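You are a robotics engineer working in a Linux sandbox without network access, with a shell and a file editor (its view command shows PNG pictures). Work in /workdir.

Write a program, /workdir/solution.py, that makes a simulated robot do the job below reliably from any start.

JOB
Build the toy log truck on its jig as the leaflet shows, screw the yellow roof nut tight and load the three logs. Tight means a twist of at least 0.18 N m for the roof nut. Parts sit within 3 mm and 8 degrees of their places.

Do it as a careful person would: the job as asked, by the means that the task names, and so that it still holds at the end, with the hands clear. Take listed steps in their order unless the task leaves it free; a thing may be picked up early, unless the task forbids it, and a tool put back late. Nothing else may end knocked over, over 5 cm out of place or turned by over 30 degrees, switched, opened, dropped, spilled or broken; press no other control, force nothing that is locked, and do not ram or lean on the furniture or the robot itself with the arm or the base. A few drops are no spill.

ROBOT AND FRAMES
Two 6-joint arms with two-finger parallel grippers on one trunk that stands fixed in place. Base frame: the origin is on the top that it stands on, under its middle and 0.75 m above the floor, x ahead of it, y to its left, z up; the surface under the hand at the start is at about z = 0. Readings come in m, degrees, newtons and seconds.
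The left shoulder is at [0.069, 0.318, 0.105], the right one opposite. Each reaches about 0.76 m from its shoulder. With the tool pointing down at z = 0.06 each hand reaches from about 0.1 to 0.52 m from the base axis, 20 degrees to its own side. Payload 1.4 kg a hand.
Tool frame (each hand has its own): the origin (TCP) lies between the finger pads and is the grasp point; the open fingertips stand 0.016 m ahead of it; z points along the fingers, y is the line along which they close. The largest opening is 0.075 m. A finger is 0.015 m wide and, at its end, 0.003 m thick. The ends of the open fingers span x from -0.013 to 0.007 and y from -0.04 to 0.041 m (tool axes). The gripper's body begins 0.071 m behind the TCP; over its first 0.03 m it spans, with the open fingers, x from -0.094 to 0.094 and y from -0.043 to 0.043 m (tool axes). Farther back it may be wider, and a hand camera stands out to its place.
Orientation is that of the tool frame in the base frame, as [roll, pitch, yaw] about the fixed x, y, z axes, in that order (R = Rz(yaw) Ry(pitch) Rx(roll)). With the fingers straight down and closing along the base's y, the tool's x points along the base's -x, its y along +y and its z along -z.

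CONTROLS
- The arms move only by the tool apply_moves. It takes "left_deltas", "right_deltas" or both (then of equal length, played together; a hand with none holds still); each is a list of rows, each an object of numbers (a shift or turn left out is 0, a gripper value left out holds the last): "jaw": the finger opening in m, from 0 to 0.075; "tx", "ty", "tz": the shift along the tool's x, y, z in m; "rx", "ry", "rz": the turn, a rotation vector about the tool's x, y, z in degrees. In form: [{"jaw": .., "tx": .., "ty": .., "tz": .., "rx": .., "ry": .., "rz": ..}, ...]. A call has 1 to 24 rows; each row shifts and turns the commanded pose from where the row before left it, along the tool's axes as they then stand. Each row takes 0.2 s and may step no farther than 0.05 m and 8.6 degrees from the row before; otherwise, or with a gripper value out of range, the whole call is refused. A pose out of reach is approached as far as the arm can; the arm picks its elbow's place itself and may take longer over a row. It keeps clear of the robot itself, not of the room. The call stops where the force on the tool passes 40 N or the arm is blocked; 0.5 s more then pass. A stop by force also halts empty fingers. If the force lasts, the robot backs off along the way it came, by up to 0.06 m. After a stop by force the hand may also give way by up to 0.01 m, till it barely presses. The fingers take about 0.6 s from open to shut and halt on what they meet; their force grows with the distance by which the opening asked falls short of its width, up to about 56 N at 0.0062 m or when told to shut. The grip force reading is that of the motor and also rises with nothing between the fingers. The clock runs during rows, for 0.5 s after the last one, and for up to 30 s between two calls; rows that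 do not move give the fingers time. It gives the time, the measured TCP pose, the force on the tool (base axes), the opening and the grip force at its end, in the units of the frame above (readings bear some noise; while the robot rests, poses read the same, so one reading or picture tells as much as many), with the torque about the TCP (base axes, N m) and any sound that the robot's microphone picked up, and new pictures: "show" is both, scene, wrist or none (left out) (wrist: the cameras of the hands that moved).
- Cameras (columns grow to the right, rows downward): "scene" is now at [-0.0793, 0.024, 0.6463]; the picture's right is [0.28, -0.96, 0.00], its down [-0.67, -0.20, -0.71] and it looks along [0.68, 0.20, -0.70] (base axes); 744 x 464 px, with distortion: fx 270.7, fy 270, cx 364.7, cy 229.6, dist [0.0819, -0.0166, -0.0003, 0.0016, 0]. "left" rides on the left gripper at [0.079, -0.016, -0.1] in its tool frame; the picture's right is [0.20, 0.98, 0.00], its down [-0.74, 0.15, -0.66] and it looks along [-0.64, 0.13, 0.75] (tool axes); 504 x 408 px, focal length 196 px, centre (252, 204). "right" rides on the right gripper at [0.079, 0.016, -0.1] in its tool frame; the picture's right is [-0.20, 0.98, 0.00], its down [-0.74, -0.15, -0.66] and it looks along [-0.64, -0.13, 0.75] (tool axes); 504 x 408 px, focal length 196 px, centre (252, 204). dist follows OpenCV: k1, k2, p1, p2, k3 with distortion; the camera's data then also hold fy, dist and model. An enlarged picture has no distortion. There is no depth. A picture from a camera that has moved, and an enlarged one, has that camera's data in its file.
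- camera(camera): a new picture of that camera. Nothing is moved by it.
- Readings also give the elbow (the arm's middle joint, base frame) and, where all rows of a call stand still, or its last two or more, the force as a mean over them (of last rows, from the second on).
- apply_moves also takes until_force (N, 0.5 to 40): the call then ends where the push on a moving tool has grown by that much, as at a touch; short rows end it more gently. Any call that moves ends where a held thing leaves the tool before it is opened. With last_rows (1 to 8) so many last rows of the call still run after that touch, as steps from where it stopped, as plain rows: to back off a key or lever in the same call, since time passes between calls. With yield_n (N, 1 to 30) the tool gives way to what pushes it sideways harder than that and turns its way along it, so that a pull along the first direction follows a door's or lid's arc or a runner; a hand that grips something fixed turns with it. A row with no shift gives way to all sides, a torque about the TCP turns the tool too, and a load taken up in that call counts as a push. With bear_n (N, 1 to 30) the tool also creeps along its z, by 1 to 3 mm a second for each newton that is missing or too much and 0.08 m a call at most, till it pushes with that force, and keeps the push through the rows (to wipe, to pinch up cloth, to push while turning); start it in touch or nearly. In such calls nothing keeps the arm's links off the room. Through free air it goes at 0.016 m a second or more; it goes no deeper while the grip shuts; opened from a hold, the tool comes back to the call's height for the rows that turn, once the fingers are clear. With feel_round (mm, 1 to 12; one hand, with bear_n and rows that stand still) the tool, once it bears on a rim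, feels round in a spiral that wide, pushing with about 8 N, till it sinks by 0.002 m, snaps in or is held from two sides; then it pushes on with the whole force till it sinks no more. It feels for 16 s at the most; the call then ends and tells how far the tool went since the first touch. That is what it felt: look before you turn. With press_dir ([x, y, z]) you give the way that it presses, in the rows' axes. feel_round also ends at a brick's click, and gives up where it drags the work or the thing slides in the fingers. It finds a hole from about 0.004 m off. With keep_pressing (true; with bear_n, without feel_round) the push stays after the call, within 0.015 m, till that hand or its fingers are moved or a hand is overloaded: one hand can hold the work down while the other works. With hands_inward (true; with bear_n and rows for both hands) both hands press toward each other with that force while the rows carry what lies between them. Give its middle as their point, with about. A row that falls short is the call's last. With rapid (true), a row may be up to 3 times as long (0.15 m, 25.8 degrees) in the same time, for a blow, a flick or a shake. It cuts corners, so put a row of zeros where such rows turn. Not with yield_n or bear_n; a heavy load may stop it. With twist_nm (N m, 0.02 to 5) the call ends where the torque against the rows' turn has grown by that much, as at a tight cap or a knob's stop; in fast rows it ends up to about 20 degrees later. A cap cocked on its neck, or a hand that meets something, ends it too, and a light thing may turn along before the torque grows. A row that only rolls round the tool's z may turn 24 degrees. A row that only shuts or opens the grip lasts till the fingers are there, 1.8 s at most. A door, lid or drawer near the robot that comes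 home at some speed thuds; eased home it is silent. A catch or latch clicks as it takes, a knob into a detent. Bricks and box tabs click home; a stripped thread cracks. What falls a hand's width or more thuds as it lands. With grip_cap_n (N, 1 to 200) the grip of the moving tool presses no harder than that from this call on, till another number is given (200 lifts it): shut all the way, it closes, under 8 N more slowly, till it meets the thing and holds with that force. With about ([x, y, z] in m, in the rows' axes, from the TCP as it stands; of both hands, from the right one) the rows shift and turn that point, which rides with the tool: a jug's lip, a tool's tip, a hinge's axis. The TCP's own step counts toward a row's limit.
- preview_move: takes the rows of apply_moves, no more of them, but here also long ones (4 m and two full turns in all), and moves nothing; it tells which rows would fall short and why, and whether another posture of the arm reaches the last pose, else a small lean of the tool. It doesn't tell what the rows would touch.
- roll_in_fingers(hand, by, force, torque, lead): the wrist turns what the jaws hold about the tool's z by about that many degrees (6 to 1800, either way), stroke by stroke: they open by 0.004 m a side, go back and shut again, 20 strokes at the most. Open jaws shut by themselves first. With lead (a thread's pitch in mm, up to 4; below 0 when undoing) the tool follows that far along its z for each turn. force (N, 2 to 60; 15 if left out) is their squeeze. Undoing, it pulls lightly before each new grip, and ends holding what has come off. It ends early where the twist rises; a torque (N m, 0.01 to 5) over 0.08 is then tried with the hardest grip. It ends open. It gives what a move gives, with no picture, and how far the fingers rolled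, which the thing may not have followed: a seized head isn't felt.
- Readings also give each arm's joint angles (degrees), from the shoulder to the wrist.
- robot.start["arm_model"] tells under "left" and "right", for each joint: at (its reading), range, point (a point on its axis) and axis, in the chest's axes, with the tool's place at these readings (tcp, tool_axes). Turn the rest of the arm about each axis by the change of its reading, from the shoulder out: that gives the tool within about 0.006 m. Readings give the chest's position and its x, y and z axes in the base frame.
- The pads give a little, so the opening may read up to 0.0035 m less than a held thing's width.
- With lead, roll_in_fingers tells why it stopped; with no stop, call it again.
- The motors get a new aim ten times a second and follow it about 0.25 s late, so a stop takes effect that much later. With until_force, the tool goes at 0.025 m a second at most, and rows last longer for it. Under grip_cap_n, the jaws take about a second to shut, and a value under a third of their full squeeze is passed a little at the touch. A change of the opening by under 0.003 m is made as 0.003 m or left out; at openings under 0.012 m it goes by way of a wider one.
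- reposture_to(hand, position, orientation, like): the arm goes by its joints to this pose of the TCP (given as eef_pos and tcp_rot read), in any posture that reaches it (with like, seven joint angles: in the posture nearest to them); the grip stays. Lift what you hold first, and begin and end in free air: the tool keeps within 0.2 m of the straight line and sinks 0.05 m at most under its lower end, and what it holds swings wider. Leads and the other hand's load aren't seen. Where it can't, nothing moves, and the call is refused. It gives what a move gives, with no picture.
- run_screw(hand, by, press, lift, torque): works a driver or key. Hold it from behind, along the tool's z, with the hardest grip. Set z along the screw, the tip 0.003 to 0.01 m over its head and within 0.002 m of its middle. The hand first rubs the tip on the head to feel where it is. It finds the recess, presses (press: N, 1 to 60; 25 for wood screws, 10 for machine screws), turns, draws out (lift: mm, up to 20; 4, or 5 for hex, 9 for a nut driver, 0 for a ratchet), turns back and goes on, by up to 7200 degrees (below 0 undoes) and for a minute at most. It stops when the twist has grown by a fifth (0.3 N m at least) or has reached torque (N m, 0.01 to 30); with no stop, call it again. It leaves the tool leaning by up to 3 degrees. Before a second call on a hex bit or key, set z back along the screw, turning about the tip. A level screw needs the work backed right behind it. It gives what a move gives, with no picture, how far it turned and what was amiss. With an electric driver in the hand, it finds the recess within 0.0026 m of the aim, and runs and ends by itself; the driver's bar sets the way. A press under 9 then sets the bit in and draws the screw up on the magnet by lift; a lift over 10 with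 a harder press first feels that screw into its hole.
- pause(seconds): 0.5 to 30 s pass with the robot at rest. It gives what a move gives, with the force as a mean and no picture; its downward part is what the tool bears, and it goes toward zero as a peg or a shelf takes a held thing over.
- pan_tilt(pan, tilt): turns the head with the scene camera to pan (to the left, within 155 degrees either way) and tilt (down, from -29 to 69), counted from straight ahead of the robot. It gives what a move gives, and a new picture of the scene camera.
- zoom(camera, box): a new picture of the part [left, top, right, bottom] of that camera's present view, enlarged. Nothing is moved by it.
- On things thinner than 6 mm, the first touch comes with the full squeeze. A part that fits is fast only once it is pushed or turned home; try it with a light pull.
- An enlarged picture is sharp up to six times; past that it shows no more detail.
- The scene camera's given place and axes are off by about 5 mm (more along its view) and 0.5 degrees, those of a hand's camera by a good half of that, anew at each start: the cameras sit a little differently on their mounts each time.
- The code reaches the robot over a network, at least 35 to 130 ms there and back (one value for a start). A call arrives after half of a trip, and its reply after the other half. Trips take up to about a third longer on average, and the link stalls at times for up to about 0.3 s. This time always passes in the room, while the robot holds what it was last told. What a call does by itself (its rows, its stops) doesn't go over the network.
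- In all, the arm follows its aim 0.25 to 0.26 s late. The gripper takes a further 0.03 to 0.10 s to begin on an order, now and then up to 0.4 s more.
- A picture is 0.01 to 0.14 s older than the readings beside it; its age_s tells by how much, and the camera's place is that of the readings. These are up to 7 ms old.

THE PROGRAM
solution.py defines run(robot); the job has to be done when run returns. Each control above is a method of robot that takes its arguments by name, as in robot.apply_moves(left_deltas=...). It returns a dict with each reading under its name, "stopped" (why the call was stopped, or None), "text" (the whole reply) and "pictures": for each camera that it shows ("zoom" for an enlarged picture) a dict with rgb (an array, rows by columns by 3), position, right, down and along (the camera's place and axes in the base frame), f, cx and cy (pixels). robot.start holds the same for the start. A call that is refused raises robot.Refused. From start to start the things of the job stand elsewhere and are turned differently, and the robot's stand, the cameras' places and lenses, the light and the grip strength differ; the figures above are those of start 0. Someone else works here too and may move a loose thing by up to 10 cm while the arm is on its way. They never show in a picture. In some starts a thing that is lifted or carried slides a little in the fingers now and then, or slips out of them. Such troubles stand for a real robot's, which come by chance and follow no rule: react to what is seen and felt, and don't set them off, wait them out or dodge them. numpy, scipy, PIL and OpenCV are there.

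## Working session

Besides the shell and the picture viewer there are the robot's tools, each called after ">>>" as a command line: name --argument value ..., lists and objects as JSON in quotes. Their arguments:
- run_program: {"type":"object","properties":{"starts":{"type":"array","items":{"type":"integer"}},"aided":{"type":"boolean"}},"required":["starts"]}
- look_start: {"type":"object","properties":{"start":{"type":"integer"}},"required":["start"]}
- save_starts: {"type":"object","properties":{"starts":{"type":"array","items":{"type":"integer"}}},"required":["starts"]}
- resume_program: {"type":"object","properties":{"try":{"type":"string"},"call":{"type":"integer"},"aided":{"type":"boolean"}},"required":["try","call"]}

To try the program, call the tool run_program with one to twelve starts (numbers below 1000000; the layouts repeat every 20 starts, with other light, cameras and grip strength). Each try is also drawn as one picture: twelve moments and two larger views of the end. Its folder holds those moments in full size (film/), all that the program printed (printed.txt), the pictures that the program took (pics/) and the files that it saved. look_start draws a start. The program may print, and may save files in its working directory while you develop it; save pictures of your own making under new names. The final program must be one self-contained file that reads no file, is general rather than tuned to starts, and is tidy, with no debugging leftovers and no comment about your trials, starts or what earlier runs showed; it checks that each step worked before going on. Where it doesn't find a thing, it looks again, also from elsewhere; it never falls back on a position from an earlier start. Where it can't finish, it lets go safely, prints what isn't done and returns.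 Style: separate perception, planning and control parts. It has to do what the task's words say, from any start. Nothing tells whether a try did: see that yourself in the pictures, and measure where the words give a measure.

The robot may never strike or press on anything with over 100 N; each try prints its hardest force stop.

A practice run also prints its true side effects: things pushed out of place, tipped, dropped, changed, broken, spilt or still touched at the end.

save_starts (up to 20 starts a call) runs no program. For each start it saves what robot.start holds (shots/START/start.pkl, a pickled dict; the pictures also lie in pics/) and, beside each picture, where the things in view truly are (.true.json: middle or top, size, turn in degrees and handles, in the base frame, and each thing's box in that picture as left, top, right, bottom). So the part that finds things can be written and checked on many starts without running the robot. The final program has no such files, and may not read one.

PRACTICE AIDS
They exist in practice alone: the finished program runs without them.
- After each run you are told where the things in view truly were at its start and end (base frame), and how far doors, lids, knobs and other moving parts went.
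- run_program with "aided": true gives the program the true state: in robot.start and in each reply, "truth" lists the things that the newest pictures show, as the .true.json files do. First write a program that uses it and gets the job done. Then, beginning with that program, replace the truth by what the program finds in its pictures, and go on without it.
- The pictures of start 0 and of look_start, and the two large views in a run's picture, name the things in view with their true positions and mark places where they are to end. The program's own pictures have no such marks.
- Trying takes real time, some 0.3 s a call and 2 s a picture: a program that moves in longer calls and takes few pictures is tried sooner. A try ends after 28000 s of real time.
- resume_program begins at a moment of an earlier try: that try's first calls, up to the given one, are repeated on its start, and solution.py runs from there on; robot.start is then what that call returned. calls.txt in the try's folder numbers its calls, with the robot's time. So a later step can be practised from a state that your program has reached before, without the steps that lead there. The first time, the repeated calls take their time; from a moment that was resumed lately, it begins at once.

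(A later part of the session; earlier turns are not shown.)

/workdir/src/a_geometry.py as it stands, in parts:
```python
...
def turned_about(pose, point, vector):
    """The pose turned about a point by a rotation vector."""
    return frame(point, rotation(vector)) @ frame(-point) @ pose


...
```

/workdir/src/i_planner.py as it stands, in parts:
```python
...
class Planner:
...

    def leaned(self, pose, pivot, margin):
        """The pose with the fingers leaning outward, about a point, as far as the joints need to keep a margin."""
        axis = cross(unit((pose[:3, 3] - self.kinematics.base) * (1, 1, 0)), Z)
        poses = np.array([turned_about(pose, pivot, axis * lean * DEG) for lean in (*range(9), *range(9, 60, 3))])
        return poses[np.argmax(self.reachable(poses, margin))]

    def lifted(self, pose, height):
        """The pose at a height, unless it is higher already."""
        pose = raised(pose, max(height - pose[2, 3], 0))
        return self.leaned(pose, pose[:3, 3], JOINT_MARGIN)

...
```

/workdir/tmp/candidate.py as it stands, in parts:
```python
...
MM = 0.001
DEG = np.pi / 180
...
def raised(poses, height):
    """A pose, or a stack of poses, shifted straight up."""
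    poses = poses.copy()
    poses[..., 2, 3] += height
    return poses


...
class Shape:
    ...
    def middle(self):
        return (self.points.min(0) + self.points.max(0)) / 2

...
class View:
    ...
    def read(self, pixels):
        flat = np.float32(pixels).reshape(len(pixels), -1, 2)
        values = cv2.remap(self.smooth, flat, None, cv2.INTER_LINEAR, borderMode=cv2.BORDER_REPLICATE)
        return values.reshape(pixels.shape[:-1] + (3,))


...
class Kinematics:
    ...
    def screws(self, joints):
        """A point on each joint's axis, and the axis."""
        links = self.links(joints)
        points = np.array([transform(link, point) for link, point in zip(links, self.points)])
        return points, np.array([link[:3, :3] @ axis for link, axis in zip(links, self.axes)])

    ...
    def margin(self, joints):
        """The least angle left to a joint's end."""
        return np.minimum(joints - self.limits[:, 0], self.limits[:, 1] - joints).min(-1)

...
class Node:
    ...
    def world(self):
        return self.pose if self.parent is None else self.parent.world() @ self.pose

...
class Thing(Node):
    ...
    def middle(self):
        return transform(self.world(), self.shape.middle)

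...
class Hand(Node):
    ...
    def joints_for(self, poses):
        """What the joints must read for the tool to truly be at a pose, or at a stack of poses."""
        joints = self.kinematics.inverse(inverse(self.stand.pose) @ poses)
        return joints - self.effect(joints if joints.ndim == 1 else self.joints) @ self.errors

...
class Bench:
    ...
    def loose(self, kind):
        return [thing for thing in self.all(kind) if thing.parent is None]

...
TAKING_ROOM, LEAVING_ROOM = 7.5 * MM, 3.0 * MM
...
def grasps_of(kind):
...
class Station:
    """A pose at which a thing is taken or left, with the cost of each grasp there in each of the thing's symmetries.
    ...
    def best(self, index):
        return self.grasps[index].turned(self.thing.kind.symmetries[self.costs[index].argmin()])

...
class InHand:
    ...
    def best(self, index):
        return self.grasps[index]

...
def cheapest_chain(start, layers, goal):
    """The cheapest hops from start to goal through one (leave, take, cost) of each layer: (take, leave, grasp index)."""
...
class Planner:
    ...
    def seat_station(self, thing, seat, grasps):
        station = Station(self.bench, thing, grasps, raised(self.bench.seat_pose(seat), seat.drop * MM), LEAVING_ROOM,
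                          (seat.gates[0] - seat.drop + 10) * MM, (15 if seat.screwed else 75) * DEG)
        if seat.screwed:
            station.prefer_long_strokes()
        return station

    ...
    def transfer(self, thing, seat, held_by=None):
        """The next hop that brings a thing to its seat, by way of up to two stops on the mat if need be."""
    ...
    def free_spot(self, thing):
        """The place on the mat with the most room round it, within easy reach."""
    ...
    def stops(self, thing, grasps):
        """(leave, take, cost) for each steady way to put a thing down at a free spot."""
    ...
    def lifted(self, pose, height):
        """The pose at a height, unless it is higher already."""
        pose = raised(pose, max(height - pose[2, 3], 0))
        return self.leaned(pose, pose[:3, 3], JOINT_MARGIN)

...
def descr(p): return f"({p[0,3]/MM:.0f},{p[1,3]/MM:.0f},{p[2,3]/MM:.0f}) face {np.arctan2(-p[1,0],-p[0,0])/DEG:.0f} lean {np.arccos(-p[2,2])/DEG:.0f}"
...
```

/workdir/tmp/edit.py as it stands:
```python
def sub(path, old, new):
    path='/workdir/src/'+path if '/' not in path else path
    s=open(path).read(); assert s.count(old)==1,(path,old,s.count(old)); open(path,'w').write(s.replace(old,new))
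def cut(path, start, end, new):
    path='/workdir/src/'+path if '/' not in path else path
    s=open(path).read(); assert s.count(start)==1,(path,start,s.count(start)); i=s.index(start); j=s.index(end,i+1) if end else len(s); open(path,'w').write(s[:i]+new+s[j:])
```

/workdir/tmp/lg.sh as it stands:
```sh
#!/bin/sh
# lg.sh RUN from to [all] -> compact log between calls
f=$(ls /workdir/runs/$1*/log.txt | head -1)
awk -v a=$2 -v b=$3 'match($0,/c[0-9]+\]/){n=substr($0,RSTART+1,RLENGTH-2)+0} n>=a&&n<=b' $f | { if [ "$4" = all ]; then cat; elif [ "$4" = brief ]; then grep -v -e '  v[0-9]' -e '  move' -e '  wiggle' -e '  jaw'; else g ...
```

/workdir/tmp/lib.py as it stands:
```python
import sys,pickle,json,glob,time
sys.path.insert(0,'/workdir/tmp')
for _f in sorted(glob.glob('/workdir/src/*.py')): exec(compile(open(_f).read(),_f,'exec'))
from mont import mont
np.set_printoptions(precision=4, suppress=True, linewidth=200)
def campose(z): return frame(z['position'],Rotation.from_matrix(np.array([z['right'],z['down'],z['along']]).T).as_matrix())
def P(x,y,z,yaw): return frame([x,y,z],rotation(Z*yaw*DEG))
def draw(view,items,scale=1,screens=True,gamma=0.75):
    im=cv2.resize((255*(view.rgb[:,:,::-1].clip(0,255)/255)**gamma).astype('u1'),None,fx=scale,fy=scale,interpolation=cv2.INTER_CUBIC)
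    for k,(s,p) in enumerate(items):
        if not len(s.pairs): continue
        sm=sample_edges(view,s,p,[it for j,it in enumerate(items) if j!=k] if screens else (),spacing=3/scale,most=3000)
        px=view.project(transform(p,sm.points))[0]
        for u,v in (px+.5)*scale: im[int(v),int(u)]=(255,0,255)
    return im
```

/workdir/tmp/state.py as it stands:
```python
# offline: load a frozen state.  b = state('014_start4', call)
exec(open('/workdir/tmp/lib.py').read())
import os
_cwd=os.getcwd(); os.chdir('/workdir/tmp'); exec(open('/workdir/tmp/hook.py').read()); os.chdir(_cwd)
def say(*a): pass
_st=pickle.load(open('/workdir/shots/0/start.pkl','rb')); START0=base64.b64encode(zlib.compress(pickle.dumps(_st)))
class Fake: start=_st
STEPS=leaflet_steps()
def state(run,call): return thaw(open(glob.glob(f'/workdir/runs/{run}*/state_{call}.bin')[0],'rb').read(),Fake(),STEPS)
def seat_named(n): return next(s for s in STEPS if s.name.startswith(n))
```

```bash
cd /workdir; cat src/h_eyes.py; cat src/e_detect.py
```

```text
# ======================================================================================================
# Perception: taking pictures and keeping the bench up to date with them
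# ======================================================================================================

CONFIRMED, CONVINCING = 0.42, 0.65
SLIPPED = spread((4, 0.6, 4), (1.5, 7, 1.5))
PUSHED = spread((4, 4, 2), (1.5, 1.5, 4))


class Eyes:
    def __init__(self, robot, bench):
        self.robot, self.bench, self.belief = robot, bench, bench.belief
        self.lenses = {camera: robot.start["pictures"][camera] for camera in bench.cameras}
        self.mat_colours = {}

    def zoom_box(self, camera, points):
        """The part of the camera's whole picture that holds the points."""
        lens = self.lenses[camera]
        size = np.array(lens["rgb"].shape[1::-1])
        if points is None:
            return [0, 0, *size.tolist()]
        local = transform(inverse(self.bench.cameras[camera].world()), points)
        local[:, 2] = np.maximum(local[:, 2], 0.6 * np.linalg.norm(local[:, :2], axis=1))
        matrix = np.array([[lens["f"], 0, lens["cx"]], [0, lens.get("fy", lens["f"]), lens["cy"]], [0, 0, 1]])
        pixels = cv2.projectPoints(local, np.zeros(3), np.zeros(3), matrix, np.float64(lens.get("dist", np.zeros(5))))[0]
        low, high = np.clip(pixels.min((0, 1)), 0, size), np.clip(pixels.max((0, 1)), 0, size)
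        half = size / 2 * np.clip(((high - low) / size).max(), 1 / 6 if camera == "scene" else 1 / 3.5, 1)
        middle = np.clip((low + high) / 2, half, size - half)
        return [int(value) for value in np.r_[middle - half, middle + half]]

    def picture(self, camera, points=None):
        """A new view in balanced colours, enlarged to the points if any are given."""
        bench = self.bench
        picture = self.robot.zoom(camera=camera, box=self.zoom_box(camera, points))["pictures"]["zoom"]
        if camera == "left":
            self.belief.move_hand(bench.hand, camera_reading(picture) @ inverse(bench.mount))
        view, mat = View.of(picture, bench.cameras[camera].world(), camera), bench.one(MAT)
        colour = mat and mat_colour(view, mat.pose, self.screens(camera, mat))
        if colour is not None:
            self.mat_colours[camera] = colour
        return view.balanced(self.mat_colours.get(camera, MAT_COLOUR))

    def screens(self, camera, thing=None):
        return self.bench.bodies(thing, self.bench.one(MAT)) + self.bench.robot_screens(camera)

    def aim_head(self, point):
        scene = self.bench.cameras["scene"]
        sight = point - scene.pose[:3, 3]
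        tilt = np.clip(np.arctan2(-sight[2], np.hypot(*sight[:2])) / DEG, -29, 69)
        picture = self.robot.pan_tilt(pan=float(np.arctan2(sight[1], sight[0]) / DEG), tilt=float(tilt))["pictures"]["scene"]
        pose = camera_reading(picture) @ inverse(camera_reading(self.lenses["scene"])) @ scene.pose
        self.lenses["scene"] = picture
        self.belief.reset(scene, pose, None, spread(5, 0.5))

    def sight(self, view, thing):
        """Measures a thing in a view."""
        viewer = self.bench.cameras[view.camera]
        seen = self.bench.semblance if thing.parent is viewer.parent is self.bench.hand else thing
        view.pose = viewer.world()
        fit = align(view, thing.shape, self.belief.expect(seen, viewer), self.screens(view.camera, thing))
        if fit.support > CONFIRMED:
            self.belief.absorb(seen, viewer, fit)
            thing.missed = False
        elif fit.count > 40 and fit.support < 0.25:
            thing.missed = True
        view.pose = viewer.world()
        return fit

    def watch(self, thing, views, *others):
        """Measures a loose or held thing, which may have jumped, in views that were taken together: its fits."""
        bench, held = self.bench, thing.parent is self.bench.hand
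        fits = [self.study(view, [*others, thing], 5 if len(views) == 1 else 3)[thing] for view in views]
        for view in views:
            view.pose = bench.cameras[view.camera].world()
        axes = block_diag(*[bench.hand.pose[:3, :3]] * 2) @ carry(thing.pose[:3, 3])
        prior = self.belief.expect(thing, bench.cameras[views[0].camera])
        prior.spread += axes @ SLIPPED @ axes.T if held else PUSHED
        pose = better_pose(thing.shape, prior, [(view, self.screens(view.camera, thing)) for view in views])
        if pose is None:
            return fits
        if held:
            bench.put_in_hand(thing, inverse(bench.hand.pose) @ pose, SLIPPED / 9)
        else:
            self.belief.reset(thing, pose, None, PUSHED / 4)
        return [self.sight(view, thing) for view in views]

    def locate_hand(self, view):
        """Fits all resting things as one body, since one alone could be taken for its like: whether they were found."""
        bench, belief, whole = self.bench, self.belief, Shape()
        mat, viewer, held = bench.one(MAT), bench.cameras["left"], bench.held()
        for thing in bench.things:
            if thing is not held and thing.kind not in (JIG, LEAFLET):
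                whole.include(thing.shape, inverse(mat.pose) @ thing.world())
        screens = bench.robot_screens("left") + ([(held.shape, held.world())] if held else [])
        before = belief.covariance.copy()
        for doubt in (0, 1.5 * DEG, 3 * DEG):
            belief.shake(bench.hand, doubt)
            prior = belief.expect(mat, viewer)
            fit = align(view, whole, prior, screens)
            if fit.support > CONFIRMED:
                fit.spread = np.linalg.inv(np.linalg.inv(prior.spread) + np.linalg.inv(fit.spread + spread(2, 0.4)))
                belief.absorb(mat, viewer, fit)
                view.pose = viewer.world()
                return True
        belief.covariance = before
        return False

    def look(self, camera, points=None, watched=(), landmarks=5):
        return self.study(self.picture(camera, points), watched, landmarks)

    def take_bearings(self):
        """Finds where the hand truly is from a wide view of the bench: the view, or None if that fails."""
        view = self.picture("left")
        if not self.locate_hand(view):
            return None
        self.study(view, landmarks=9)
        return view

    def study(self, view, watched=(), landmarks=5):
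        """Measures the watched things and those that show the most edges, the plainest first: their fits."""
        prominence = {thing: len(sample_edges(view, thing.shape, thing.world(), self.screens(view.camera, thing), 12))
                      / (1 + 9 * (thing.kind is MAT))
                      for thing in self.bench.things if thing.kind not in (JIG, LEAFLET) and not thing.missed}
        others = sorted((thing for thing in prominence if prominence[thing] and thing not in watched), key=prominence.get)
        things = sorted([*others[::-1][:landmarks], *watched], key=lambda thing: -prominence.get(thing, 0))
        return {thing: self.sight(view, thing) for thing in things}

    def calibrate_mount(self):
        """Finds where the hand camera sits from the outline of the empty fingers."""
        bench, camera = self.bench, self.bench.cameras["left"]
        shape = finger_shape(bench.opening)
        view = self.picture("left", transform(bench.hand.pose, shape.points))
        fit = align(view, shape, self.belief.expect(bench.hand, camera), ())
        if fit.support > CONFIRMED:
            self.belief.absorb(bench.hand, camera, fit)
        return fit.support > CONFIRMED

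    def find_mat(self):
        """Finds the mat and turns the head to it."""
        for _ in range(2):
            found = find_mat(self.picture("scene"))
            if found is None:
                return False
            self.aim_head(found[0][:3, 3])
        self.mat_colours["scene"] = found[1]
        self.bench.add(MAT, found[0], spread((8, 8, 0.1), (0.02, 0.02, 1.5)))
        self.look("scene")
        return True

    def find_leaflet(self):
        """Looks for the leaflet behind the mat."""
        view, mat = self.picture("scene"), self.bench.one(MAT)
        places = [mat.pose @ frame((MAT_SIZE[0] * MM / 2 + 0.03, y, 0)) for y in np.arange(-0.4, 0.45, 0.1)]
        priors = [Fit(pose, spread((20, 35, 0.3), (0.2, 0.2, 2))) for pose in places]
        best = max((align(view, LEAFLET.shape, prior, self.screens("scene")) for prior in priors), key=lambda fit: fit.support)
        if best.support > CONFIRMED:
            self.bench.add(LEAFLET, best.pose, spread(3, 0.5))

    def candidates(self, view, kind, any_way):
        """(score, fit, prior covariance) for each place in a view where a thing may lie: level, or in `any_way`."""
        bench, screens = self.bench, self.screens(view.camera)
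        rim = Shape().solid(block(*np.outer(np.add(MAT_SIZE, 40), (-0.5, 0.5)), (0, 40)), "mat")
        zone = view.silhouette(rim.solids, bench.one(MAT).pose) | (view.camera == "left" or kind.paint not in ("wood", "pine"))

        def rated(fit, covariance, rarity):
            whole = view.contains(view.project(transform(fit.pose, kind.shape.points))[0]).mean()
            painted = min(paint_cover(view, kind, fit.pose) / 0.6, 1)
            near = np.linalg.norm(fit.pose[:3, 3] - bench.kinematics.base) < 0.8
            return fit.support * near * whole * painted * fit.count / (fit.count + 3) - rarity, fit, covariance

        found, supports = [], bench.bodies() + bench.ground()[:1]
        for rest in kind.rests:
            fits = detect(view, kind, rest, bench.level, zone, screens)
            found += [rated(fit, RESTING, rest.rarity) for fit in fits]
            for fit in sorted(fits, key=lambda fit: -fit.support)[:2 * any_way]:
                found.append(rated(*propped_up(view, kind.shape, fit.pose, supports, screens), rest.rarity + 0.1))
        return found

    def is_free(self, kind, pose):
        """Whether a thing at this pose would lie neither in another nor in the place of one of its kind."""
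        others = [thing for thing in self.bench.things if thing.kind is not MAT and (kind, thing.kind) != (STAKE, RACK)]
        middle = transform(pose, kind.shape.middle)
        return (gap(kind.shape, pose, [(thing.shape, thing.world()) for thing in others]) > -3 * MM
                and all(np.linalg.norm(thing.middle() - middle) > 7 * MM for thing in others if thing.kind is kind))

    def adopt(self, views, kind, least_score, any_way=False):
        """Adds the best-looking things of a kind to the bench, as far as some are missing."""
        bench, viewer = self.bench, self.bench.cameras[views[0].camera]
        found = [(*candidate, view) for view in views for candidate in self.candidates(view, kind, any_way)]
        for score, fit, covariance, view in sorted(found, key=lambda item: -item[0]):
            if score > least_score and bench.lacks(kind) and self.is_free(kind, fit.pose):
                thing = bench.add(kind, fit.pose, covariance)
                if kind is CHASSIS:
                    bench.add(JIG, np.eye(4), spread(1, 0.5), thing)
                fit = refine(view, kind.shape, self.belief.expect(thing, viewer), fit.pose, self.screens(view.camera, thing))
                self.belief.absorb(thing, viewer, fit)

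    def examine(self, camera, thing):
        """Looks closely at a loose thing: whether it lies as was thought, as far as it shows.

        It is turned round if it fits better so; if it fits poorly, a better fit nearby takes its place.
        """
        bench = self.bench
        view = self.picture(camera, thing.surroundings(15 * MM))
        fit, = self.watch(thing, [view])
        turned_round = Fit(turned_about(thing.world(), thing.middle(), Z * np.pi), PUSHED)
        if refine(view, thing.shape, turned_round, turned_round.pose, self.screens(camera, thing)).support > fit.support + 0.05:
            self.belief.reset(thing, turned_round.pose, None, PUSHED)
            fit = self.sight(view, thing)
        if fit.count < 30 or fit.support > CONVINCING:
            return True
        bench.forget(thing)
        known = len(bench.things)
        self.adopt([view], thing.kind, max(fit.support + 0.05, CONFIRMED), any_way=True)
        if len(bench.things) == known and fit.support > CONFIRMED:
            bench.things.append(thing)
        return thing in bench.things

    def survey(self, kinds, least_score=0.5):
        """Searches the mat and its surroundings, through the scene camera, for missing things of these kinds."""
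        mat = self.bench.one(MAT)
        views = [self.picture("scene", transform(mat.pose, corners((0, y, 0.02), (0.23, 0.2, 0.02))))
                 for y in np.linspace(-0.33, 0.33, 4)]
        for view in views:
            self.study(view)
        for kind in kinds:
            for view in views:
                view.pose = self.bench.cameras["scene"].world()
            if self.bench.lacks(kind):
                self.adopt(views, kind, least_score)


# ======================================================================================================
# Perception: finding things whose place is not known
# ======================================================================================================

RESTING = spread((15, 15, 0.3), (0.2, 0.2, 10))


def propped_up(view, shape, pose, bodies, screens):
    """Fits a thing that may lean on some of the bodies, beginning near a pose: the fit and its prior covariance."""
    tilt = min(0.4 / shape.radius, 20)
    for depth in (4, 2):
        lever = carry(pose[:3, 3] - transform(pose, shape.middle))
        prior = Fit(pose, lever @ spread((15, 15, depth), (tilt, tilt, 10)) @ lever.T)
        fit = align(view, shape, prior, screens)
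        pose = let_down(view, shape, fit.pose, bodies, 15 * MM)
    return refine(view, shape, Fit(pose, prior.spread), pose, screens), prior.spread


def let_down(view, shape, pose, bodies, lead):
    """Where a thing first meets one of the bodies as it comes along the line of sight from `lead` before a pose."""
    ray = unit(transform(pose, shape.middle) - view.pose[:3, 3])
    pose = shifted(pose, -lead * ray)
    for _ in range(25):
        room = gap(shape, pose, bodies)
        if room < 0.2 * MM:
            break
        pose = shifted(pose, room * ray)
    return pose


def find_mat(view):
    """The mat's pose and colour: the rectangle of its size that is bluest against the table round it."""
    cell, best = 4 * MM, (-np.inf,)
    grid = (np.mgrid[0:420, 0:420].transpose(1, 2, 0) - 210) * cell
    size = np.round(np.array(MAT_SIZE[::-1]) * MM / cell).astype(int)
    shades = tones(view.smooth)
    blueness = np.clip(np.median(shades[..., 1:].sum(2)) - shades[..., 1:].sum(2), -0.15, 0.45)
    for yaw in np.arange(-90, 90, 1.5) * DEG:
        plan = frame((0.35, 0.15, 0), rotation(Z * yaw))
        points = transform(plan, np.dstack([grid, np.full(grid.shape[:2], MAT_TOP * MM)]))
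        pixels, depths = view.project(points)
        seen = np.float32(view.contains(pixels) & (depths > 0))
        blue = cv2.remap(blueness, np.float32(pixels), None, cv2.INTER_LINEAR) * seen
        (inner, inner_count), (whole, whole_count) = (
            [cv2.boxFilter(image, -1, size + extra, normalize=False) for image in (blue, seen)] for extra in (0, 10))
        score = inner / size.prod() - (whole - inner + 0.3 * 500) / (whole_count - inner_count + 500)
        if score.max() > best[0]:
            middle = points[np.unravel_index(score.argmax(), score.shape)]
            best = score.max(), frame(middle * (1, 1, 0), plan[:3, :3])
    return (best[1], mat_colour(view, best[1], ())) if best[0] > 0.08 else None


def mat_colour(view, mat_pose, screens):
    """The bare mat's colour in a view, if enough of it shows."""
    points = view.on_level((np.mgrid[0:16, 0:12].reshape(2, -1).T + 0.5) / (16, 12) * view.size, MAT_TOP * MM)
    local = transform(inverse(mat_pose), points)
    points = points[np.all(np.abs(local[:, :2]) < np.array(MAT_SIZE) * MM / 2 - 0.015, 1) & (view.project(points)[1] > 0)]
    for shape, pose in screens:
        points = points[~shape.hides(transform(inverse(pose), points), transform(inverse(pose), view.pose[:3, 3]))]
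    if len(points) < 12:
        return None
    colours = view.read(view.project(points)[0])
    return np.median(colours[colours[:, 2] / colours[:, 0] >= np.median(colours[:, 2] / colours[:, 0])], 0)


def paint_blobs(view, paint, zone):
    """(middle, half size, area) of each patch of a paint within a mask."""
    likely = view.paint_map(list(PAINTS).index(paint))[MAP_BORDER:-MAP_BORDER, MAP_BORDER:-MAP_BORDER]
    mask = cv2.morphologyEx(np.uint8(likely > 0.6) & zone, cv2.MORPH_OPEN, np.ones((3, 3), np.uint8))
    stats = cv2.connectedComponentsWithStats(mask)[2][1:]
    return [(row[:2] + row[2:4] / 2, row[2:4].max() / 2, row[4]) for row in stats]


def paint_cover(view, kind, pose):
    """The share of a thing's silhouette that has its paint."""
    mask = view.silhouette(kind.shape.solids[kind.spotted], pose) > 0
    likely = view.paint_map(list(PAINTS).index(kind.paint))[MAP_BORDER:-MAP_BORDER, MAP_BORDER:-MAP_BORDER]
    return likely[mask].sum() / max(mask.sum(), 1)


def detect(view, kind, rest, level_at, zone, screens):
    """Fits of a kind, lying in one way on the mat or the table, to the patches of its paint."""
    painted = np.vstack([solid.points for solid in kind.shape.solids[kind.spotted]])
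    anchor = (painted.min(0) + painted.max(0)) / 2
    fits = []
    for middle, half_size, area in paint_blobs(view, kind.paint, zone):
        height = transform(rest.pose(0, 0, 0, 0), anchor)[2]
        level = level_at(view.on_level(middle, height + MAT_TOP * MM))
        place = view.on_level(middle, height + level)
        if not 0.05 < view.project(place)[1] < 1.3:
            continue
        poses = [rest.pose(0, 0, level, yaw * DEG) for yaw in np.arange(0, max(rest.period, 1), 6)]
        poses = [shifted(pose, place - transform(pose, anchor)) for pose in poses]
        areas = [cv2.contourArea(cv2.convexHull(np.float32(view.project(transform(pose, painted))[0]))) for pose in poses]
        if not 0.3 * min(areas) < area < 4.5 * max(areas):
            continue
        factor = max(kind.shape.radius * view.scale(place) / 45, 1)
        coarse = view.reduced(factor)
        found = [slide(coarse, kind.shape, pose, RESTING, 0.7 * half_size / factor + 5) for pose in poses]
        found.sort(key=lambda item: -item[0])
        for score, pose in found[:5]:
            if score > max(0.15, 0.75 * found[0][0]):
                prior = Fit(pose, RESTING)
                fits.append(refine(view, kind.shape, prior, refine(coarse, kind.shape, prior, pose, screens).pose, screens))
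    return fits
```

```bash
cd /workdir; cat > tmp/e1.py <<'EOF'
exec(open('/workdir/tmp/state.py').read())
b=state('033_start48',345); pl=b.planner; k=b.bench.kinematics
print((k.limits/DEG).round(0))
print(descr(b.hand.pose),(b.hand.joints/DEG).round(1), k.margin(b.hand.joints)/DEG)
for h in np.arange(0,0.2,0.02):
    p=raised(b.hand.pose,h); print(round(h,2),(b.hand.joints_for(p)/DEG).round(1), descr(pl.lifted(p,0)))
EOF
python tmp/e1.py; ls runs | tail -8; W=170 sh tmp/lg.sh 033_start48 330 352 | tail -40
```

```text
[[-148.  173.]
 [ -88.  118.]
 [  40.  175.]
 [ -88.   88.]
 [   2.  178.]
 [-118.  118.]]
(345,224,114) face 90 lean 28 [ 22.    6.9  98.8  82.3 114.1 114.8] 3.249684884238066
0.0 [ 22.    7.   98.8  82.3 114.1 114.8] (345,224,114) face 90 lean 28
0.02 [ 22.    7.   94.3  86.9 114.1 114.7] (345,224,134) face 90 lean 28
0.04 [ 22.    7.3  89.3  91.5 114.1 114.7] (345,224,154) face 90 lean 28
0.06 [ 22.    8.   83.9  96.2 114.1 114.7] (345,224,174) face 90 lean 28
0.08 [ 21.9   9.2  77.9 101.  114.1 114.7] (345,224,194) face 90 lean 28
0.1 [ 21.9  10.8  71.2 106.1 114.1 114.6] (345,224,214) face 90 lean 28
0.12 [ 21.9  13.   63.5 111.6 114.2 114.6] (345,224,234) face 90 lean 28
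0.14 [ 21.9  16.   54.2 117.8 114.2 114.6] (345,224,254) face 90 lean 28
0.16 [ 21.8  20.6  42.1 125.3 114.2 114.6] (345,224,274) face 90 lean 28
0.18 [ 21.8  33.4  13.3 141.3 114.2 114.5] (345,224,294) face 90 lean 28
032_start36
032_start38
033_start40
033_start41
033_start43
033_start46
033_start47
033_start48
c331] seat h 17.0 lead 16.7 [-0.2,-0.5,16.7,0.1,-0.2,0.1] in hand [-1.1,-0.2,-1.8,0.2,0,0]
c332] wiggle 23 (345,223,87) face 89 lean 27 miss [0,0.3,-0.5,-0.3,0,0.2] F [0.7,0.5,-0.6] g 
c335] seat h 7.0 lead 7.9 [0.1,0,7.9,0.2,0.1,-0.3] in hand [-1.1,-0.2,-1.8,0.2,0.1,-0.1]
c336] move 1 (346,224,79) face 90 lean 27 miss [-0.4,0,-2.9,-0.3,0.2,-0.2] F [1.2,0.2,2.7] g 
c339] seat h 0.0 lead -0.5 [-0.1,-0.1,-0.5,0.3,0.2,0] in hand [-1.0,-0.2,-1.8,0.2,0.1,-0.1]
c340] move 1 (345,223,80) face 89 lean 28 miss [-0.2,1.2,-0.3,-0.2,0,0] F [1.1,0.6,-0.3] g 
c341] jaw 0.052 0.0524
c342] move 4 (345,222,114) face 89 lean 28 miss [0.2,0.5,0.5,-0.1,-0.2,0] F [0.1,0,-1.3] 
c345] CHECK True hood [-0.1,0,0,0.0,0,0.4]
c345] ===== cab cpu 133 wall 615
c346] examine scene True yaw 67
c346] plan (433,499,45) face 67 lean 6 -> (346,286,93) face -91 lean 6 direct w 54 cost 0.2
c347] jaw 0.069 0.0694
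c347] MISHAP in travel the hand has no free way
c347] RECOVER True
c348] jaw 0.075 0.075
c349] BLOCKED None ip_force: 0.1
right_joint angles: [0.4,26.7,0,73.7,81.8,89.7,0.3]
right_elbow: [0.199,-0.299,0.341]
left joints allow a turn about the tool's z of: [60.0,0]
chest position: [-0.0001,0,0.105]
chest axes: [[1.0,0,0.0],[0,1.0,0],[0,0.0,1.0]]
head pan,tilt: [31.2,49.9]
c349] MISHAP in follow the arm was stopped (out of reach)
c349] ===== cab cpu 135 wall 621
c350] examine scene True yaw 67
c350] plan (433,499,45) face -23 lean 6 -> (346,286,93) face -91 lean 6 direct w 54 cost 0.2
c351] jaw 0.069 0.069
c351] MISHAP in travel the hand has no free way
c351] RECOVER True
c352] jaw 0.075 0.075
c352] BLOCKED None ip_force: 0.1
right_joint angles: [0.4,26.7,0,73.7,81.8,89.7,0.3]
right_elbow: [0.199,-0.299,0.341]
left joints allow a turn about the tool's z of: [60.0,0]
chest position: [-0.0001,0,0.105]
chest axes: [[1.0,0,0.0],[0,1.0,0],[0,0.0,1.0]]
head pan,tilt: [31.2,49.9]
c352] MISHAP in follow a pose is out of reach
c352] ===== cab cpu 136 wall 626
```

```bash
cd /workdir; cat > tmp/e2.py <<'EOF'
exec(open('/workdir/tmp/edit.py').read())
cut('i_planner.py','    def leaned(self','    def lifted(self','''    def leaned(self, pose, pivot, margin):
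        """The pose turned about a point as far as the joints need to keep a margin; mostly the fingers lean outward."""
        hand, spare = self.bench.hand, margin + DEG / 2
        joints = hand.joints_for(pose)
        axes, relief = self.kinematics.screws(joints)[1], np.clip(joints, *(self.kinematics.limits + (spare, -spare)).T) - joints
        pose, leans = turned_about(pose, pivot, relief[4:] @ axes[4:]), np.r_[0:9, 9:60:3] * DEG
        poses = np.array([turned_about(pose, pivot, -axes[3] * lean) for lean in leans])
        return poses[np.argmax(np.minimum(self.kinematics.margin(hand.joints_for(poses)), margin) - leans / 100)]

''')
EOF
python tmp/e2.py; cat tmp/lib.py | head -20; python tmp/e1.py; sed -n 1,123p src/a_geometry.py
```

```text
import sys,pickle,json,glob,time
sys.path.insert(0,'/workdir/tmp')
for _f in sorted(glob.glob('/workdir/src/*.py')): exec(compile(open(_f).read(),_f,'exec'))
from mont import mont
np.set_printoptions(precision=4, suppress=True, linewidth=200)
def campose(z): return frame(z['position'],Rotation.from_matrix(np.array([z['right'],z['down'],z['along']]).T).as_matrix())
def P(x,y,z,yaw): return frame([x,y,z],rotation(Z*yaw*DEG))
def draw(view,items,scale=1,screens=True,gamma=0.75):
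    im=cv2.resize((255*(view.rgb[:,:,::-1].clip(0,255)/255)**gamma).astype('u1'),None,fx=scale,fy=scale,interpolation=cv2.INTER_CUBIC)
    for k,(s,p) in enumerate(items):
        if not len(s.pairs): continue
        sm=sample_edges(view,s,p,[it for j,it in enumerate(items) if j!=k] if screens else (),spacing=3/scale,most=3000)
        px=view.project(transform(p,sm.points))[0]
        for u,v in (px+.5)*scale: im[int(v),int(u)]=(255,0,255)
    return im
[[-148.  173.]
 [ -88.  118.]
 [  40.  175.]
 [ -88.   88.]
 [   2.  178.]
 [-118.  118.]]
(345,224,114) face 90 lean 28 [ 22.    6.9  98.8  82.3 114.1 114.8] 3.249684884238066
0.0 [ 22.    7.   98.8  82.3 114.1 114.8] (345,224,114) face 88 lean 28
0.02 [ 22.    7.   94.3  86.9 114.1 114.7] (345,224,134) face 90 lean 27
0.04 [ 22.    7.3  89.3  91.5 114.1 114.7] (345,224,154) face 92 lean 26
0.06 [ 22.    8.   83.9  96.2 114.1 114.7] (345,224,174) face 93 lean 26
0.08 [ 21.9   9.2  77.9 101.  114.1 114.7] (345,224,194) face 96 lean 27
0.1 [ 21.9  10.8  71.2 106.1 114.1 114.6] (345,224,214) face 97 lean 27
0.12 [ 21.9  13.   63.5 111.6 114.2 114.6] (345,224,234) face 98 lean 30
0.14 [ 21.9  16.   54.2 117.8 114.2 114.6] (345,224,254) face 99 lean 32
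0.16 [ 21.8  20.6  42.1 125.3 114.2 114.6] (345,224,274) face 100 lean 33
0.18 [ 21.8  33.4  13.3 141.3 114.2 114.5] (345,224,294) face 101 lean 37
"""Builds the toy log truck on its jig.

Perception fits measured models of the parts to the edges in the pictures, planning picks grasps and
paths with the arm's own model, and control closes the loop with the hand camera and the sense of touch.
"""
import itertools
from dataclasses import dataclass, field
from functools import cached_property, lru_cache

import cv2
import numpy as np
from numpy.lib.stride_tricks import sliding_window_view
from scipy.linalg import block_diag
from scipy.spatial import ConvexHull
from scipy.spatial.transform import Rotation

MM = 0.001
DEG = np.pi / 180
X, Y, Z = np.eye(3)


# ======================================================================================================
# Geometry: poses are 4 x 4 matrices, in metres and radians
# ======================================================================================================

def unit(vector):
    return vector / np.maximum(np.linalg.norm(vector, axis=-1, keepdims=True), 1e-12)


def cross(a, b):
    return np.array([a[1] * b[2] - a[2] * b[1], a[2] * b[0] - a[0] * b[2], a[0] * b[1] - a[1] * b[0]])


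def skew(v):
    return np.array([[0, -v[2], v[1]], [v[2], 0, -v[0]], [-v[1], v[0], 0]])


def rotation(vector):
    return cv2.Rodrigues(np.asarray(vector, float))[0]


def rotation_vector(matrix):
    return Rotation.from_matrix(matrix[:3, :3]).as_rotvec()


def rotation_between(a, b):
    """The shortest turn that takes direction a to direction b."""
    axis = np.cross(a, b)
    return rotation(unit(axis) * np.arctan2(np.linalg.norm(axis), a @ b))


def angle_between(a, b):
    return np.arctan2(np.linalg.norm(np.cross(a, b)), a @ b)


def frame(position=(0, 0, 0), axes=np.eye(3)):
    pose = np.eye(4)
    pose[:3, :3], pose[:3, 3] = axes, position
    return pose


def turn(axis, angle):
    return frame(axes=rotation(np.asarray(axis) * angle))


def inverse(pose):
    return frame(-pose[:3, :3].T @ pose[:3, 3], pose[:3, :3].T)


def transform(pose, points):
    return np.asarray(points) @ pose[:3, :3].T + pose[:3, 3]


def shifted(pose, shift):
    return frame(pose[:3, 3] + shift, pose[:3, :3])


def nudged(pose, step):
    """The pose shifted by step[:3] and turned about its own origin by step[3:], both in the outer axes."""
    return frame(pose[:3, 3] + step[:3], rotation(step[3:]) @ pose[:3, :3])


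def turned_about(pose, point, vector):
    """The pose turned about a point by a rotation vector."""
    return frame(point, rotation(vector)) @ frame(-point) @ pose


def difference(goal, pose):
    """The step for which nudged(pose, step) is the goal."""
    return np.r_[goal[:3, 3] - pose[:3, 3], rotation_vector(goal[:3, :3] @ pose[:3, :3].T)]


def distance(goal, pose):
    """How far apart two poses are: (metres, radians)."""
    step = difference(goal, pose)
    return np.linalg.norm(step[:3]), np.linalg.norm(step[3:])


def carry(lever):
    """Turns a step about one point into the same step about the point that lies `lever` farther."""
    matrix = np.eye(6)
    matrix[:3, 3:] = -skew(lever)
    return matrix


def spread(millimetres, degrees):
    """The covariance of a step with these standard deviations, each one number or three."""
    return np.diag(np.r_[np.broadcast_to(millimetres, 3) * MM, np.broadcast_to(degrees, 3) * DEG] ** 2)


def raised(poses, height):
    """A pose, or a stack of poses, shifted straight up."""
    poses = poses.copy()
    poses[..., 2, 3] += height
    return poses


def corners(middle, half_size):
    return np.asarray(middle) + np.array(list(itertools.product((-1, 1), repeat=3))) * half_size


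def heading(pose):
    return np.arctan2(pose[1, 0], pose[0, 0])
```

```bash
cd /workdir; cat > tmp/e3.py <<'EOF'
exec(open('/workdir/tmp/state.py').read())
import sys
for run,call,name in (('033_start41',821,'stake 1'),('033_start43',895,'stake 1'),('033_start46',165,'middle')):
    calls=sorted(int(f.split('_')[-1][:-4]) for f in glob.glob(f'/workdir/runs/{run}/state_*.bin')); call=min(calls,key=lambda c:abs(c-call))
    b=state(run,call); pl=b.planner; seat=next(s for s in STEPS if s not in b.seated); print('=====',run,call,seat.name)
    for t in b.bench.things:
        if t.parent is None: print('  ',t.kind.name,(t.middle()/MM).round(0),t.world()[:3,2].round(2),t.missed)
    g=grasps_of(seat.kind)
    goal=pl.seat_station(b.bench.loose(seat.kind)[0],seat,g); print('goal finite',np.isfinite(goal.costs).sum())
    for t in b.bench.loose(seat.kind):
        for room in (TAKING_ROOM,LEAVING_ROOM):
            st=Station(b.bench,t,g,t.world(),room); n=np.isfinite(st.costs).sum()
            h=cheapest_chain(st,[],st); print((t.middle()/MM).round(0),room,'finite',n,h and descr(t.world()@st.best(h[0][2]).tool))
        t0=time.time()
        try: r=pl.transfer(t,seat); print('  plan',descr(t.world()@r.grasp.tool),'->',descr(r.hand),r.direct)
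        except Mishap as m: print('  ',m, len(pl.stops(t,g)),pl.free_spot(t))
        print('  ',round(time.time()-t0,1),'s')
EOF
python tmp/e3.py
```

```text
===== 033_start41 816 stake 1
   mat [348. 328.   5.] [ 0. -0.  1.] True
   leaflet [650. 551. 131.] [-0. -0.  1.] False
   chassis [340. 330.  79.] [ 0. -0.  1.] False
   stake rack [343.  78.  19.] [-0.   -0.01  1.  ] False
   stake [342.  78.  39.] [-0. -0.  1.] False
   stake [400.  78.  39.] [0. 0. 1.] False
   stake [300.  79.  39.] [0. 0. 1.] False
   log [332. -34.  20.] [ 0.01  1.   -0.  ] False
   log [402. -34.  20.] [0.01 1.   0.  ] False
   log [262. -34.  20.] [ 0.02  1.   -0.  ] False
goal finite 9250
[342.  78.  39.] 0.0075 finite 6800 (342,78,59) face -71 lean 0
[342.  78.  39.] 0.003 finite 6800 (342,78,59) face -71 lean 0
  plan (342,78,59) face -71 lean 0 -> (363,349,93) face 38 lean 0 True
   1.5 s
[400.  78.  39.] 0.0075 finite 6130 (400,78,59) face -35 lean 10
[400.  78.  39.] 0.003 finite 6130 (400,78,59) face -35 lean 10
  plan (400,78,59) face -35 lean 10 -> (363,349,93) face -12 lean 10 True
   1.3 s
[300.  79.  39.] 0.0075 finite 7190 (300,79,59) face -50 lean 0
[300.  79.  39.] 0.003 finite 7190 (300,79,59) face -40 lean 0
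  plan (300,79,59) face -50 lean 0 -> (363,349,93) face 38 lean 0 True
   1.4 s
===== 033_start43 890 stake 1
   mat [353. 326.   5.] [ 0. -0.  1.] True
   leaflet [650. 581. 131.] [-0. -0.  1.] False
   chassis [343. 328.  80.] [0. 0. 1.] False
   stake rack [347.  76.  19.] [-0.   -0.01  1.  ] False
   stake [297.  76.  39.] [0. 0. 1.] False
   stake [351.  76.  39.] [0. 0. 1.] False
   log [336. -36.  20.] [ 0.  1. -0.] False
   log [406. -36.  20.] [ 0.01  1.   -0.  ] False
   log [266. -35.  20.] [ 0.02  1.   -0.01] False
   stake [405.  76.  39.] [ 0. -0.  1.] True
goal finite 9216
[297.  76.  39.] 0.0075 finite 7184 (297,76,59) face -52 lean 0
[297.  76.  39.] 0.003 finite 7184 (297,76,59) face -52 lean 0
  plan (297,76,59) face -52 lean 0 -> (367,347,94) face -2 lean 0 True
   1.4 s
[351.  76.  39.] 0.0075 finite 6748 (351,76,59) face -82 lean 0
[351.  76.  39.] 0.003 finite 6748 (351,76,59) face -82 lean 0
  plan (351,76,59) face -82 lean 0 -> (367,347,94) face -2 lean 0 True
   1.5 s
[405.  76.  39.] 0.0075 finite 6124 (404,76,59) face -41 lean 10
[405.  76.  39.] 0.003 finite 6124 (404,76,59) face -41 lean 10
  plan (404,76,59) face -41 lean 10 -> (366,347,94) face -12 lean 10 True
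   1.3 s
===== 033_start46 170 front wheel set
   mat [357. 332.   5.] [0. 0. 1.] True
   leaflet [656. 554. 131.] [-0. -0.  1.] False
   chassis [348. 334.  80.] [ 0. -0.  1.] False
   stake rack [354.  83.  17.] [-0. -0.  1.] False
   cab [465. 348.  44.] [0. 0. 1.] False
   deck [382. 634.  20.] [-0.  0.  1.] False
   hood [476. 633.  26.] [-0.  0.  1.] False
   roof [476. 735.  19.] [ 0. -0.  1.] False
   roof nut [196. -26.  22.] [-0.  0.  1.] False
   exhaust stack [454. -46.  33.] [-0. -0.  1.] False
   stake [303.  83.  39.] [-0.  0.  1.] False
   stake [252.  82.  39.] [-0.  0.  1.] False
   stake [352.  83.  39.] [-0.  0.  1.] False
   stake [410.  83.  39.] [0. 0. 1.] False
   log [343. -29.  20.] [-0.  1. -0.] False
   log [412. -29.  20.] [ 0.01  1.   -0.  ] False
   log [272. -29.  20.] [ 0.  1. -0.] False
   wheel set [ 92. 332.  24.] [ 0.62 -0.79  0.  ] False
goal finite 1914
[ 92. 332.  24.] 0.0075 finite 1268 None
[ 92. 332.  24.] 0.003 finite 1268 None
cNone    the wheel set cannot be gripped where it is 30 [0.47 0.2  0.01]
   6.2 s
```

```bash
cd /workdir; for r in 41 43 46; do echo == $r; ls runs/033_start$r/state_*.bin | sed 's/.*_//; s/.bin//' | sort -n | tail -16 | tr '\n' ' '; echo; grep -n "FORCED\|MISHAP\|found\|forget" runs/033_start$r/log.txt | tail -22 | cut -c1-150; done
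```

```text
== 41
534 553 736 754 797 816 826 832 838 844 850 856 862 868 874 880 
746:[ 551.8 c551] MISHAP in install left the tool (forced)
750:[ 553.7 c553] forget roof nut [266. 183.  63.] True
761:[ 560.4 c562] found roof nut [264. 185.  22.] [-0.  0.  1.]
984:[ 852.5 c750] FORCED DROP exhaust stack [457. 127.  75.]
987:[ 855.6 c752] MISHAP in install left the tool (forced)
991:[ 857.6 c754] forget exhaust stack [457. 127.  75.] True
997:[ 857.6 c758] found exhaust stack [457. 127.  33.] [-0. -0.  1.]
1067:[ 909.9 c812] FORCED DROP stake [258.  87. 184.]
1071:[ 911.8 c814] MISHAP in install left the tool (forced)
1075:[ 913.5 c816] forget stake [258.  87. 186.] True
1081:[ 913.5 c820] found stake [234. 119.  15.] [-0.67  0.74 -0.  ]
1084:[ 913.5 c821] MISHAP in transfer no way is found to bring the stake 1 from where it is to its place
1095:[ 920.4 c827] MISHAP in transfer no way is found to bring the stake 1 from where it is to its place
1106:[ 924.7 c833] MISHAP in transfer no way is found to bring the stake 1 from where it is to its place
1117:[ 929.1 c839] MISHAP in transfer no way is found to bring the stake 1 from where it is to its place
1128:[ 933.6 c845] MISHAP in transfer no way is found to bring the stake 1 from where it is to its place
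1139:[ 938.0 c851] MISHAP in transfer no way is found to bring the stake 1 from where it is to its place
1150:[ 942.4 c857] MISHAP in transfer no way is found to bring the stake 1 from where it is to its place
1161:[ 946.9 c863] MISHAP in transfer no way is found to bring the stake 1 from where it is to its place
1172:[ 951.1 c869] MISHAP in transfer no way is found to bring the stake 1 from where it is to its place
1183:[ 955.5 c875] MISHAP in transfer no way is found to bring the stake 1 from where it is to its place
1194:[ 960.0 c881] MISHAP in transfer no way is found to bring the stake 1 from where it is to its place
== 43
581 613 800 822 866 890 900 906 912 918 924 930 936 942 948 954 
1075:[ 930.8 c822] forget exhaust stack [457. 203. 122.] True
1077:[ 930.8 c822] forget stake [404.  76.  39.] True
1082:[ 930.8 c826] found exhaust stack [441. 181.  18.] [-0.58 -0.81  0.12]
1083:[ 930.8 c826] found stake [405.  76.  39.] [ 0. -0.  1.]
1134:[ 971.8 c866] forget stake [404.  76.  39.] True
1160:[ 990.6 c886] FORCED DROP stake [278. 101. 186.]
1164:[ 992.3 c888] MISHAP in install left the tool (forced)
1168:[ 994.0 c890] forget stake [278. 101. 187.] True
1170:[ 994.0 c890] forget stake [405.  76.  39.] True
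1175:[ 994.0 c894] found stake [253. 122.  15.] [-0.72  0.69 -0.  ]
1176:[ 994.0 c894] found stake [405.  76.  39.] [ 0. -0.  1.]
1179:[ 994.0 c895] MISHAP in transfer no way is found to bring the stake 1 from where it is to its place
1190:[1000.5 c901] MISHAP in transfer no way is found to bring the stake 1 from where it is to its place
1201:[1004.9 c907] MISHAP in transfer no way is found to bring the stake 1 from where it is to its place
1212:[1009.3 c913] MISHAP in transfer no way is found to bring the stake 1 from where it is to its place
1223:[1013.8 c919] MISHAP in transfer no way is found to bring the stake 1 from where it is to its place
1234:[1018.0 c925] MISHAP in transfer no way is found to bring the stake 1 from where it is to its place
1245:[1022.4 c931] MISHAP in transfer no way is found to bring the stake 1 from where it is to its place
1256:[1026.8 c937] MISHAP in transfer no way is found to bring the stake 1 from where it is to its place
1267:[1031.1 c943] MISHAP in transfer no way is found to bring the stake 1 from where it is to its place
1278:[1035.6 c949] MISHAP in transfer no way is found to bring the stake 1 from where it is to its place
1289:[1039.9 c955] MISHAP in transfer no way is found to bring the stake 1 from where it is to its place
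== 46
31 82 101 159 170 176 182 188 194 200 206 212 217 222 227 
33:[  42.6 c18] found wheel set [267. 617.  35.] [-1. -0. -0.]
75:[  62.2 c36] forget wheel set [267. 531.  35.] False
141:[ 110.2 c87] forget wheel set [267. 616.  35.] False
154:[ 122.8 c97] FORCED DROP wheel set [310. 559. 121.]
157:[ 124.7 c99] MISHAP in install left the tool (forced)
161:[ 126.7 c101] forget wheel set [309. 558. 122.] True
174:[ 134.4 c110] forget wheel set [267. 701.  35.] False
240:[ 181.1 c163] found wheel set [110. 345.  24.] [-0.53  0.85 -0.  ]
242:[ 181.1 c164] forget wheel set [109. 343.  24.] False
243:[ 181.1 c164] found wheel set [ 92. 333.  24.] [-0.58  0.81  0.  ]
247:[ 181.1 c165] MISHAP in transfer the wheel set cannot be gripped where it is
258:[ 197.8 c171] MISHAP in transfer the wheel set cannot be gripped where it is
269:[ 208.0 c177] MISHAP in transfer the wheel set cannot be gripped where it is
280:[ 218.0 c183] MISHAP in transfer the wheel set cannot be gripped where it is
291:[ 228.2 c189] MISHAP in transfer the wheel set cannot be gripped where it is
302:[ 238.6 c195] MISHAP in transfer the wheel set cannot be gripped where it is
313:[ 248.8 c201] MISHAP in transfer the wheel set cannot be gripped where it is
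324:[ 259.5 c207] MISHAP in transfer the wheel set cannot be gripped where it is
335:[ 269.9 c213] MISHAP in transfer the wheel set cannot be gripped where it is
346:[ 279.2 c218] MISHAP in transfer the wheel set cannot be gripped where it is
357:[ 288.5 c223] MISHAP in transfer the wheel set cannot be gripped where it is
368:[ 297.4 c228] MISHAP in transfer the wheel set cannot be gripped where it is
```

```bash
cd /workdir; W=200 sh tmp/lg.sh 033_start46 159 178 all | head -40; cat tmp/show.py
```

```text
c159] v91 scene f2293 chass 0.66/271 d0.1,0.0; wheel 0.71/309 d0.1,0.5; wheel 0.69/316 d0,0.0; cab 0.79/337 d0,0.0; deck 0.65/65 d0,0.0
c159] CHECK True middle wheel set [0.1,0.1,0,0,0,0]
c159] ===== front wheel set cpu 81 wall 308
c163] v92 scene f632 chass 0.69/283 d0,0.0; wheel 0.71/113 d0.1,0.0; stake 0.94/107 d0,0.0; wheel 0.72/108 d0,0.0; cab 0.82/88 d0,0.0
c163] v93 scene f680 chass 0.70/280 d0,0.0; cab 0.80/146 d0,0.0; wheel 0.73/124 d0,0.0; stake 0.95/115 d0,0.0; wheel 0.73/117 d0,0.0
c163] v94 scene f815 chass 0.67/282 d0,0.0; cab 0.82/177 d0,0.0; wheel 0.72/146 d0.1,0.0; wheel 0.71/140 d0,0.0; stake 0.95/107 d0,0.0
c163] v95 scene f956 chass 0.72/259 d0,0.0; wheel 0.74/168 d0.1,0.0; wheel 0.70/171 d0,0.0; cab 0.81/148 d0,0.0; deck 0.76/33 d0,0.0
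c163] found wheel set [110. 345. 24.] [-0.53 0.85 -0. ]
c164] v96 scene f2274 wheel 0.33/54 d0.6,0.5
c164] forget wheel set [109. 343. 24.] False
c164] found wheel set [ 92. 333. 24.] [-0.58 0.81 0. ]
c164] examine scene False yaw 121
c165] v97 scene f2277 
c165] examine scene True yaw -47
c165] MISHAP in transfer the wheel set cannot be gripped where it is
c166] move 42 (217,454,212) face 45 lean 20 miss [-2.2,2.2,-2.2,0.2,0.3,0.2] F [1.8,-0.3,0.2] 
c167] v98 left f196 chass 0.65/177 d0.2,0.1; cab 0.77/170 d0.1,0.0; wheel 0.66/164 d0,0.0; wheel 0.68/118 d0.1,0.1; deck 0.65/92 d0.1,0.0; hood 0.69/32 d0.1,0.0; roof 0.78/16 d0.3,0.0
c168] v99 left f524 deck 0.76/21 d0.3,0.0
c168] examine left True yaw -47
c168] RECOVER True
c169] jaw 0.028 0.0281
c170] move 4 (217,453,220) face 45 lean 20 miss [1.0,0.4,0.1,0,0,0] F [-1.9,-1.0,-2.7] 
c170] ===== front wheel set cpu 92 wall 334
c171] v100 scene f2277 
c171] examine scene True yaw 133
c171] MISHAP in transfer the wheel set cannot be gripped where it is
c172] move 1 (213,457,210) face 45 lean 20 miss [1.4,-0.7,-0.1,0,0.0,0.2] F [1.6,1.0,0.9] 
c173] v101 left f196 cab 0.77/171 d0.2,0.1; chass 0.65/170 d0.1,0.1; wheel 0.67/165 d0.1,0.0; wheel 0.64/122 d0.1,0.0; deck 0.67/99 d0.1,0.0; hood 0.65/29 d0.2,0.0; roof 0.74/19 d0.2,0.0
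c174] v102 left f515 deck 0.75/36 d0.3,0.0
c174] examine left True yaw 133
c174] RECOVER True
c175] jaw 0.035 0.0351
c176] move 4 (213,457,219) face 45 lean 20 miss [0.4,0.3,0.8,0,0,0] F [0,-0.8,-2.2] 
c176] ===== front wheel set cpu 99 wall 350
c177] v103 scene f2277 
c177] examine scene True yaw 133
c177] MISHAP in transfer the wheel set cannot be gripped where it is
c178] move 1 (215,456,210) face 45 lean 20 miss [0,-0.1,0.1,0.2,0.1,-0.1] F [2.2,3.2,4.7] 
# show.py RUN cols scale idx...   (idx: n, nb = before fit, nr = raw)
exec(open('/workdir/tmp/lib.py').read())
KINDS={k.name:k for k in list(globals().values()) if isinstance(k,Kind)}
def load(run): return pickle.load(open(glob.glob(f'/workdir/runs/{run}*/log.pkl')[0],'rb'))
def view_of(e,when='after'): return View(np.float32(cv2.imdecode(e['jpg'],1)[:,:,::-1]),e['focal'],e['centre'],e['pose'] if when=='after' else e['pose0'],e['camera'])
def render(e,mode,scale):
    when='before' if mode=='b' else 'after'; v=view_of(e,when); s=e[when]
    items=[(KINDS[n].shape,p) for n,p,h in s['things']]+[(finger_shape(s['opening']),s['hand'])]
    if e['camera']=='scene' and mode!='r':
        b=Bench(pickle.load(open('/workdir/shots/0/start.pkl','rb'))); b.hand.joints=s['joints']; b.hand.stand.pose=s.get('stand',np.eye(4)); b.hand.correct(np.r_[np.zeros(6),s['errors']]); b.opening=s['opening']; items=items[:-1]+b.robot_screens('scene')
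    im=draw(v,[] if mode=='r' else items,scale)
    cv2.putText(im,f"{e['i']}{mode} {e['tag']} c{e['call']}",(3,14),0,0.5,(0,255,255),1); return im
if __name__=='__main__' and len(sys.argv)>4:
    L=load(sys.argv[1])['log']; ims=[]
    for a in sys.argv[4:]:
        mode=a[-1] if a[-1] in 'br' else ''; ims.append(render(L[int(a.rstrip('br'))],mode,float(sys.argv[3])))
    mont(ims,int(sys.argv[2]),'/workdir/tmp/m.png')
```

```bash
cd /workdir; python tmp/show.py 033_start46 2 0.8 94 95 96 98
```

```text
(no output)
```

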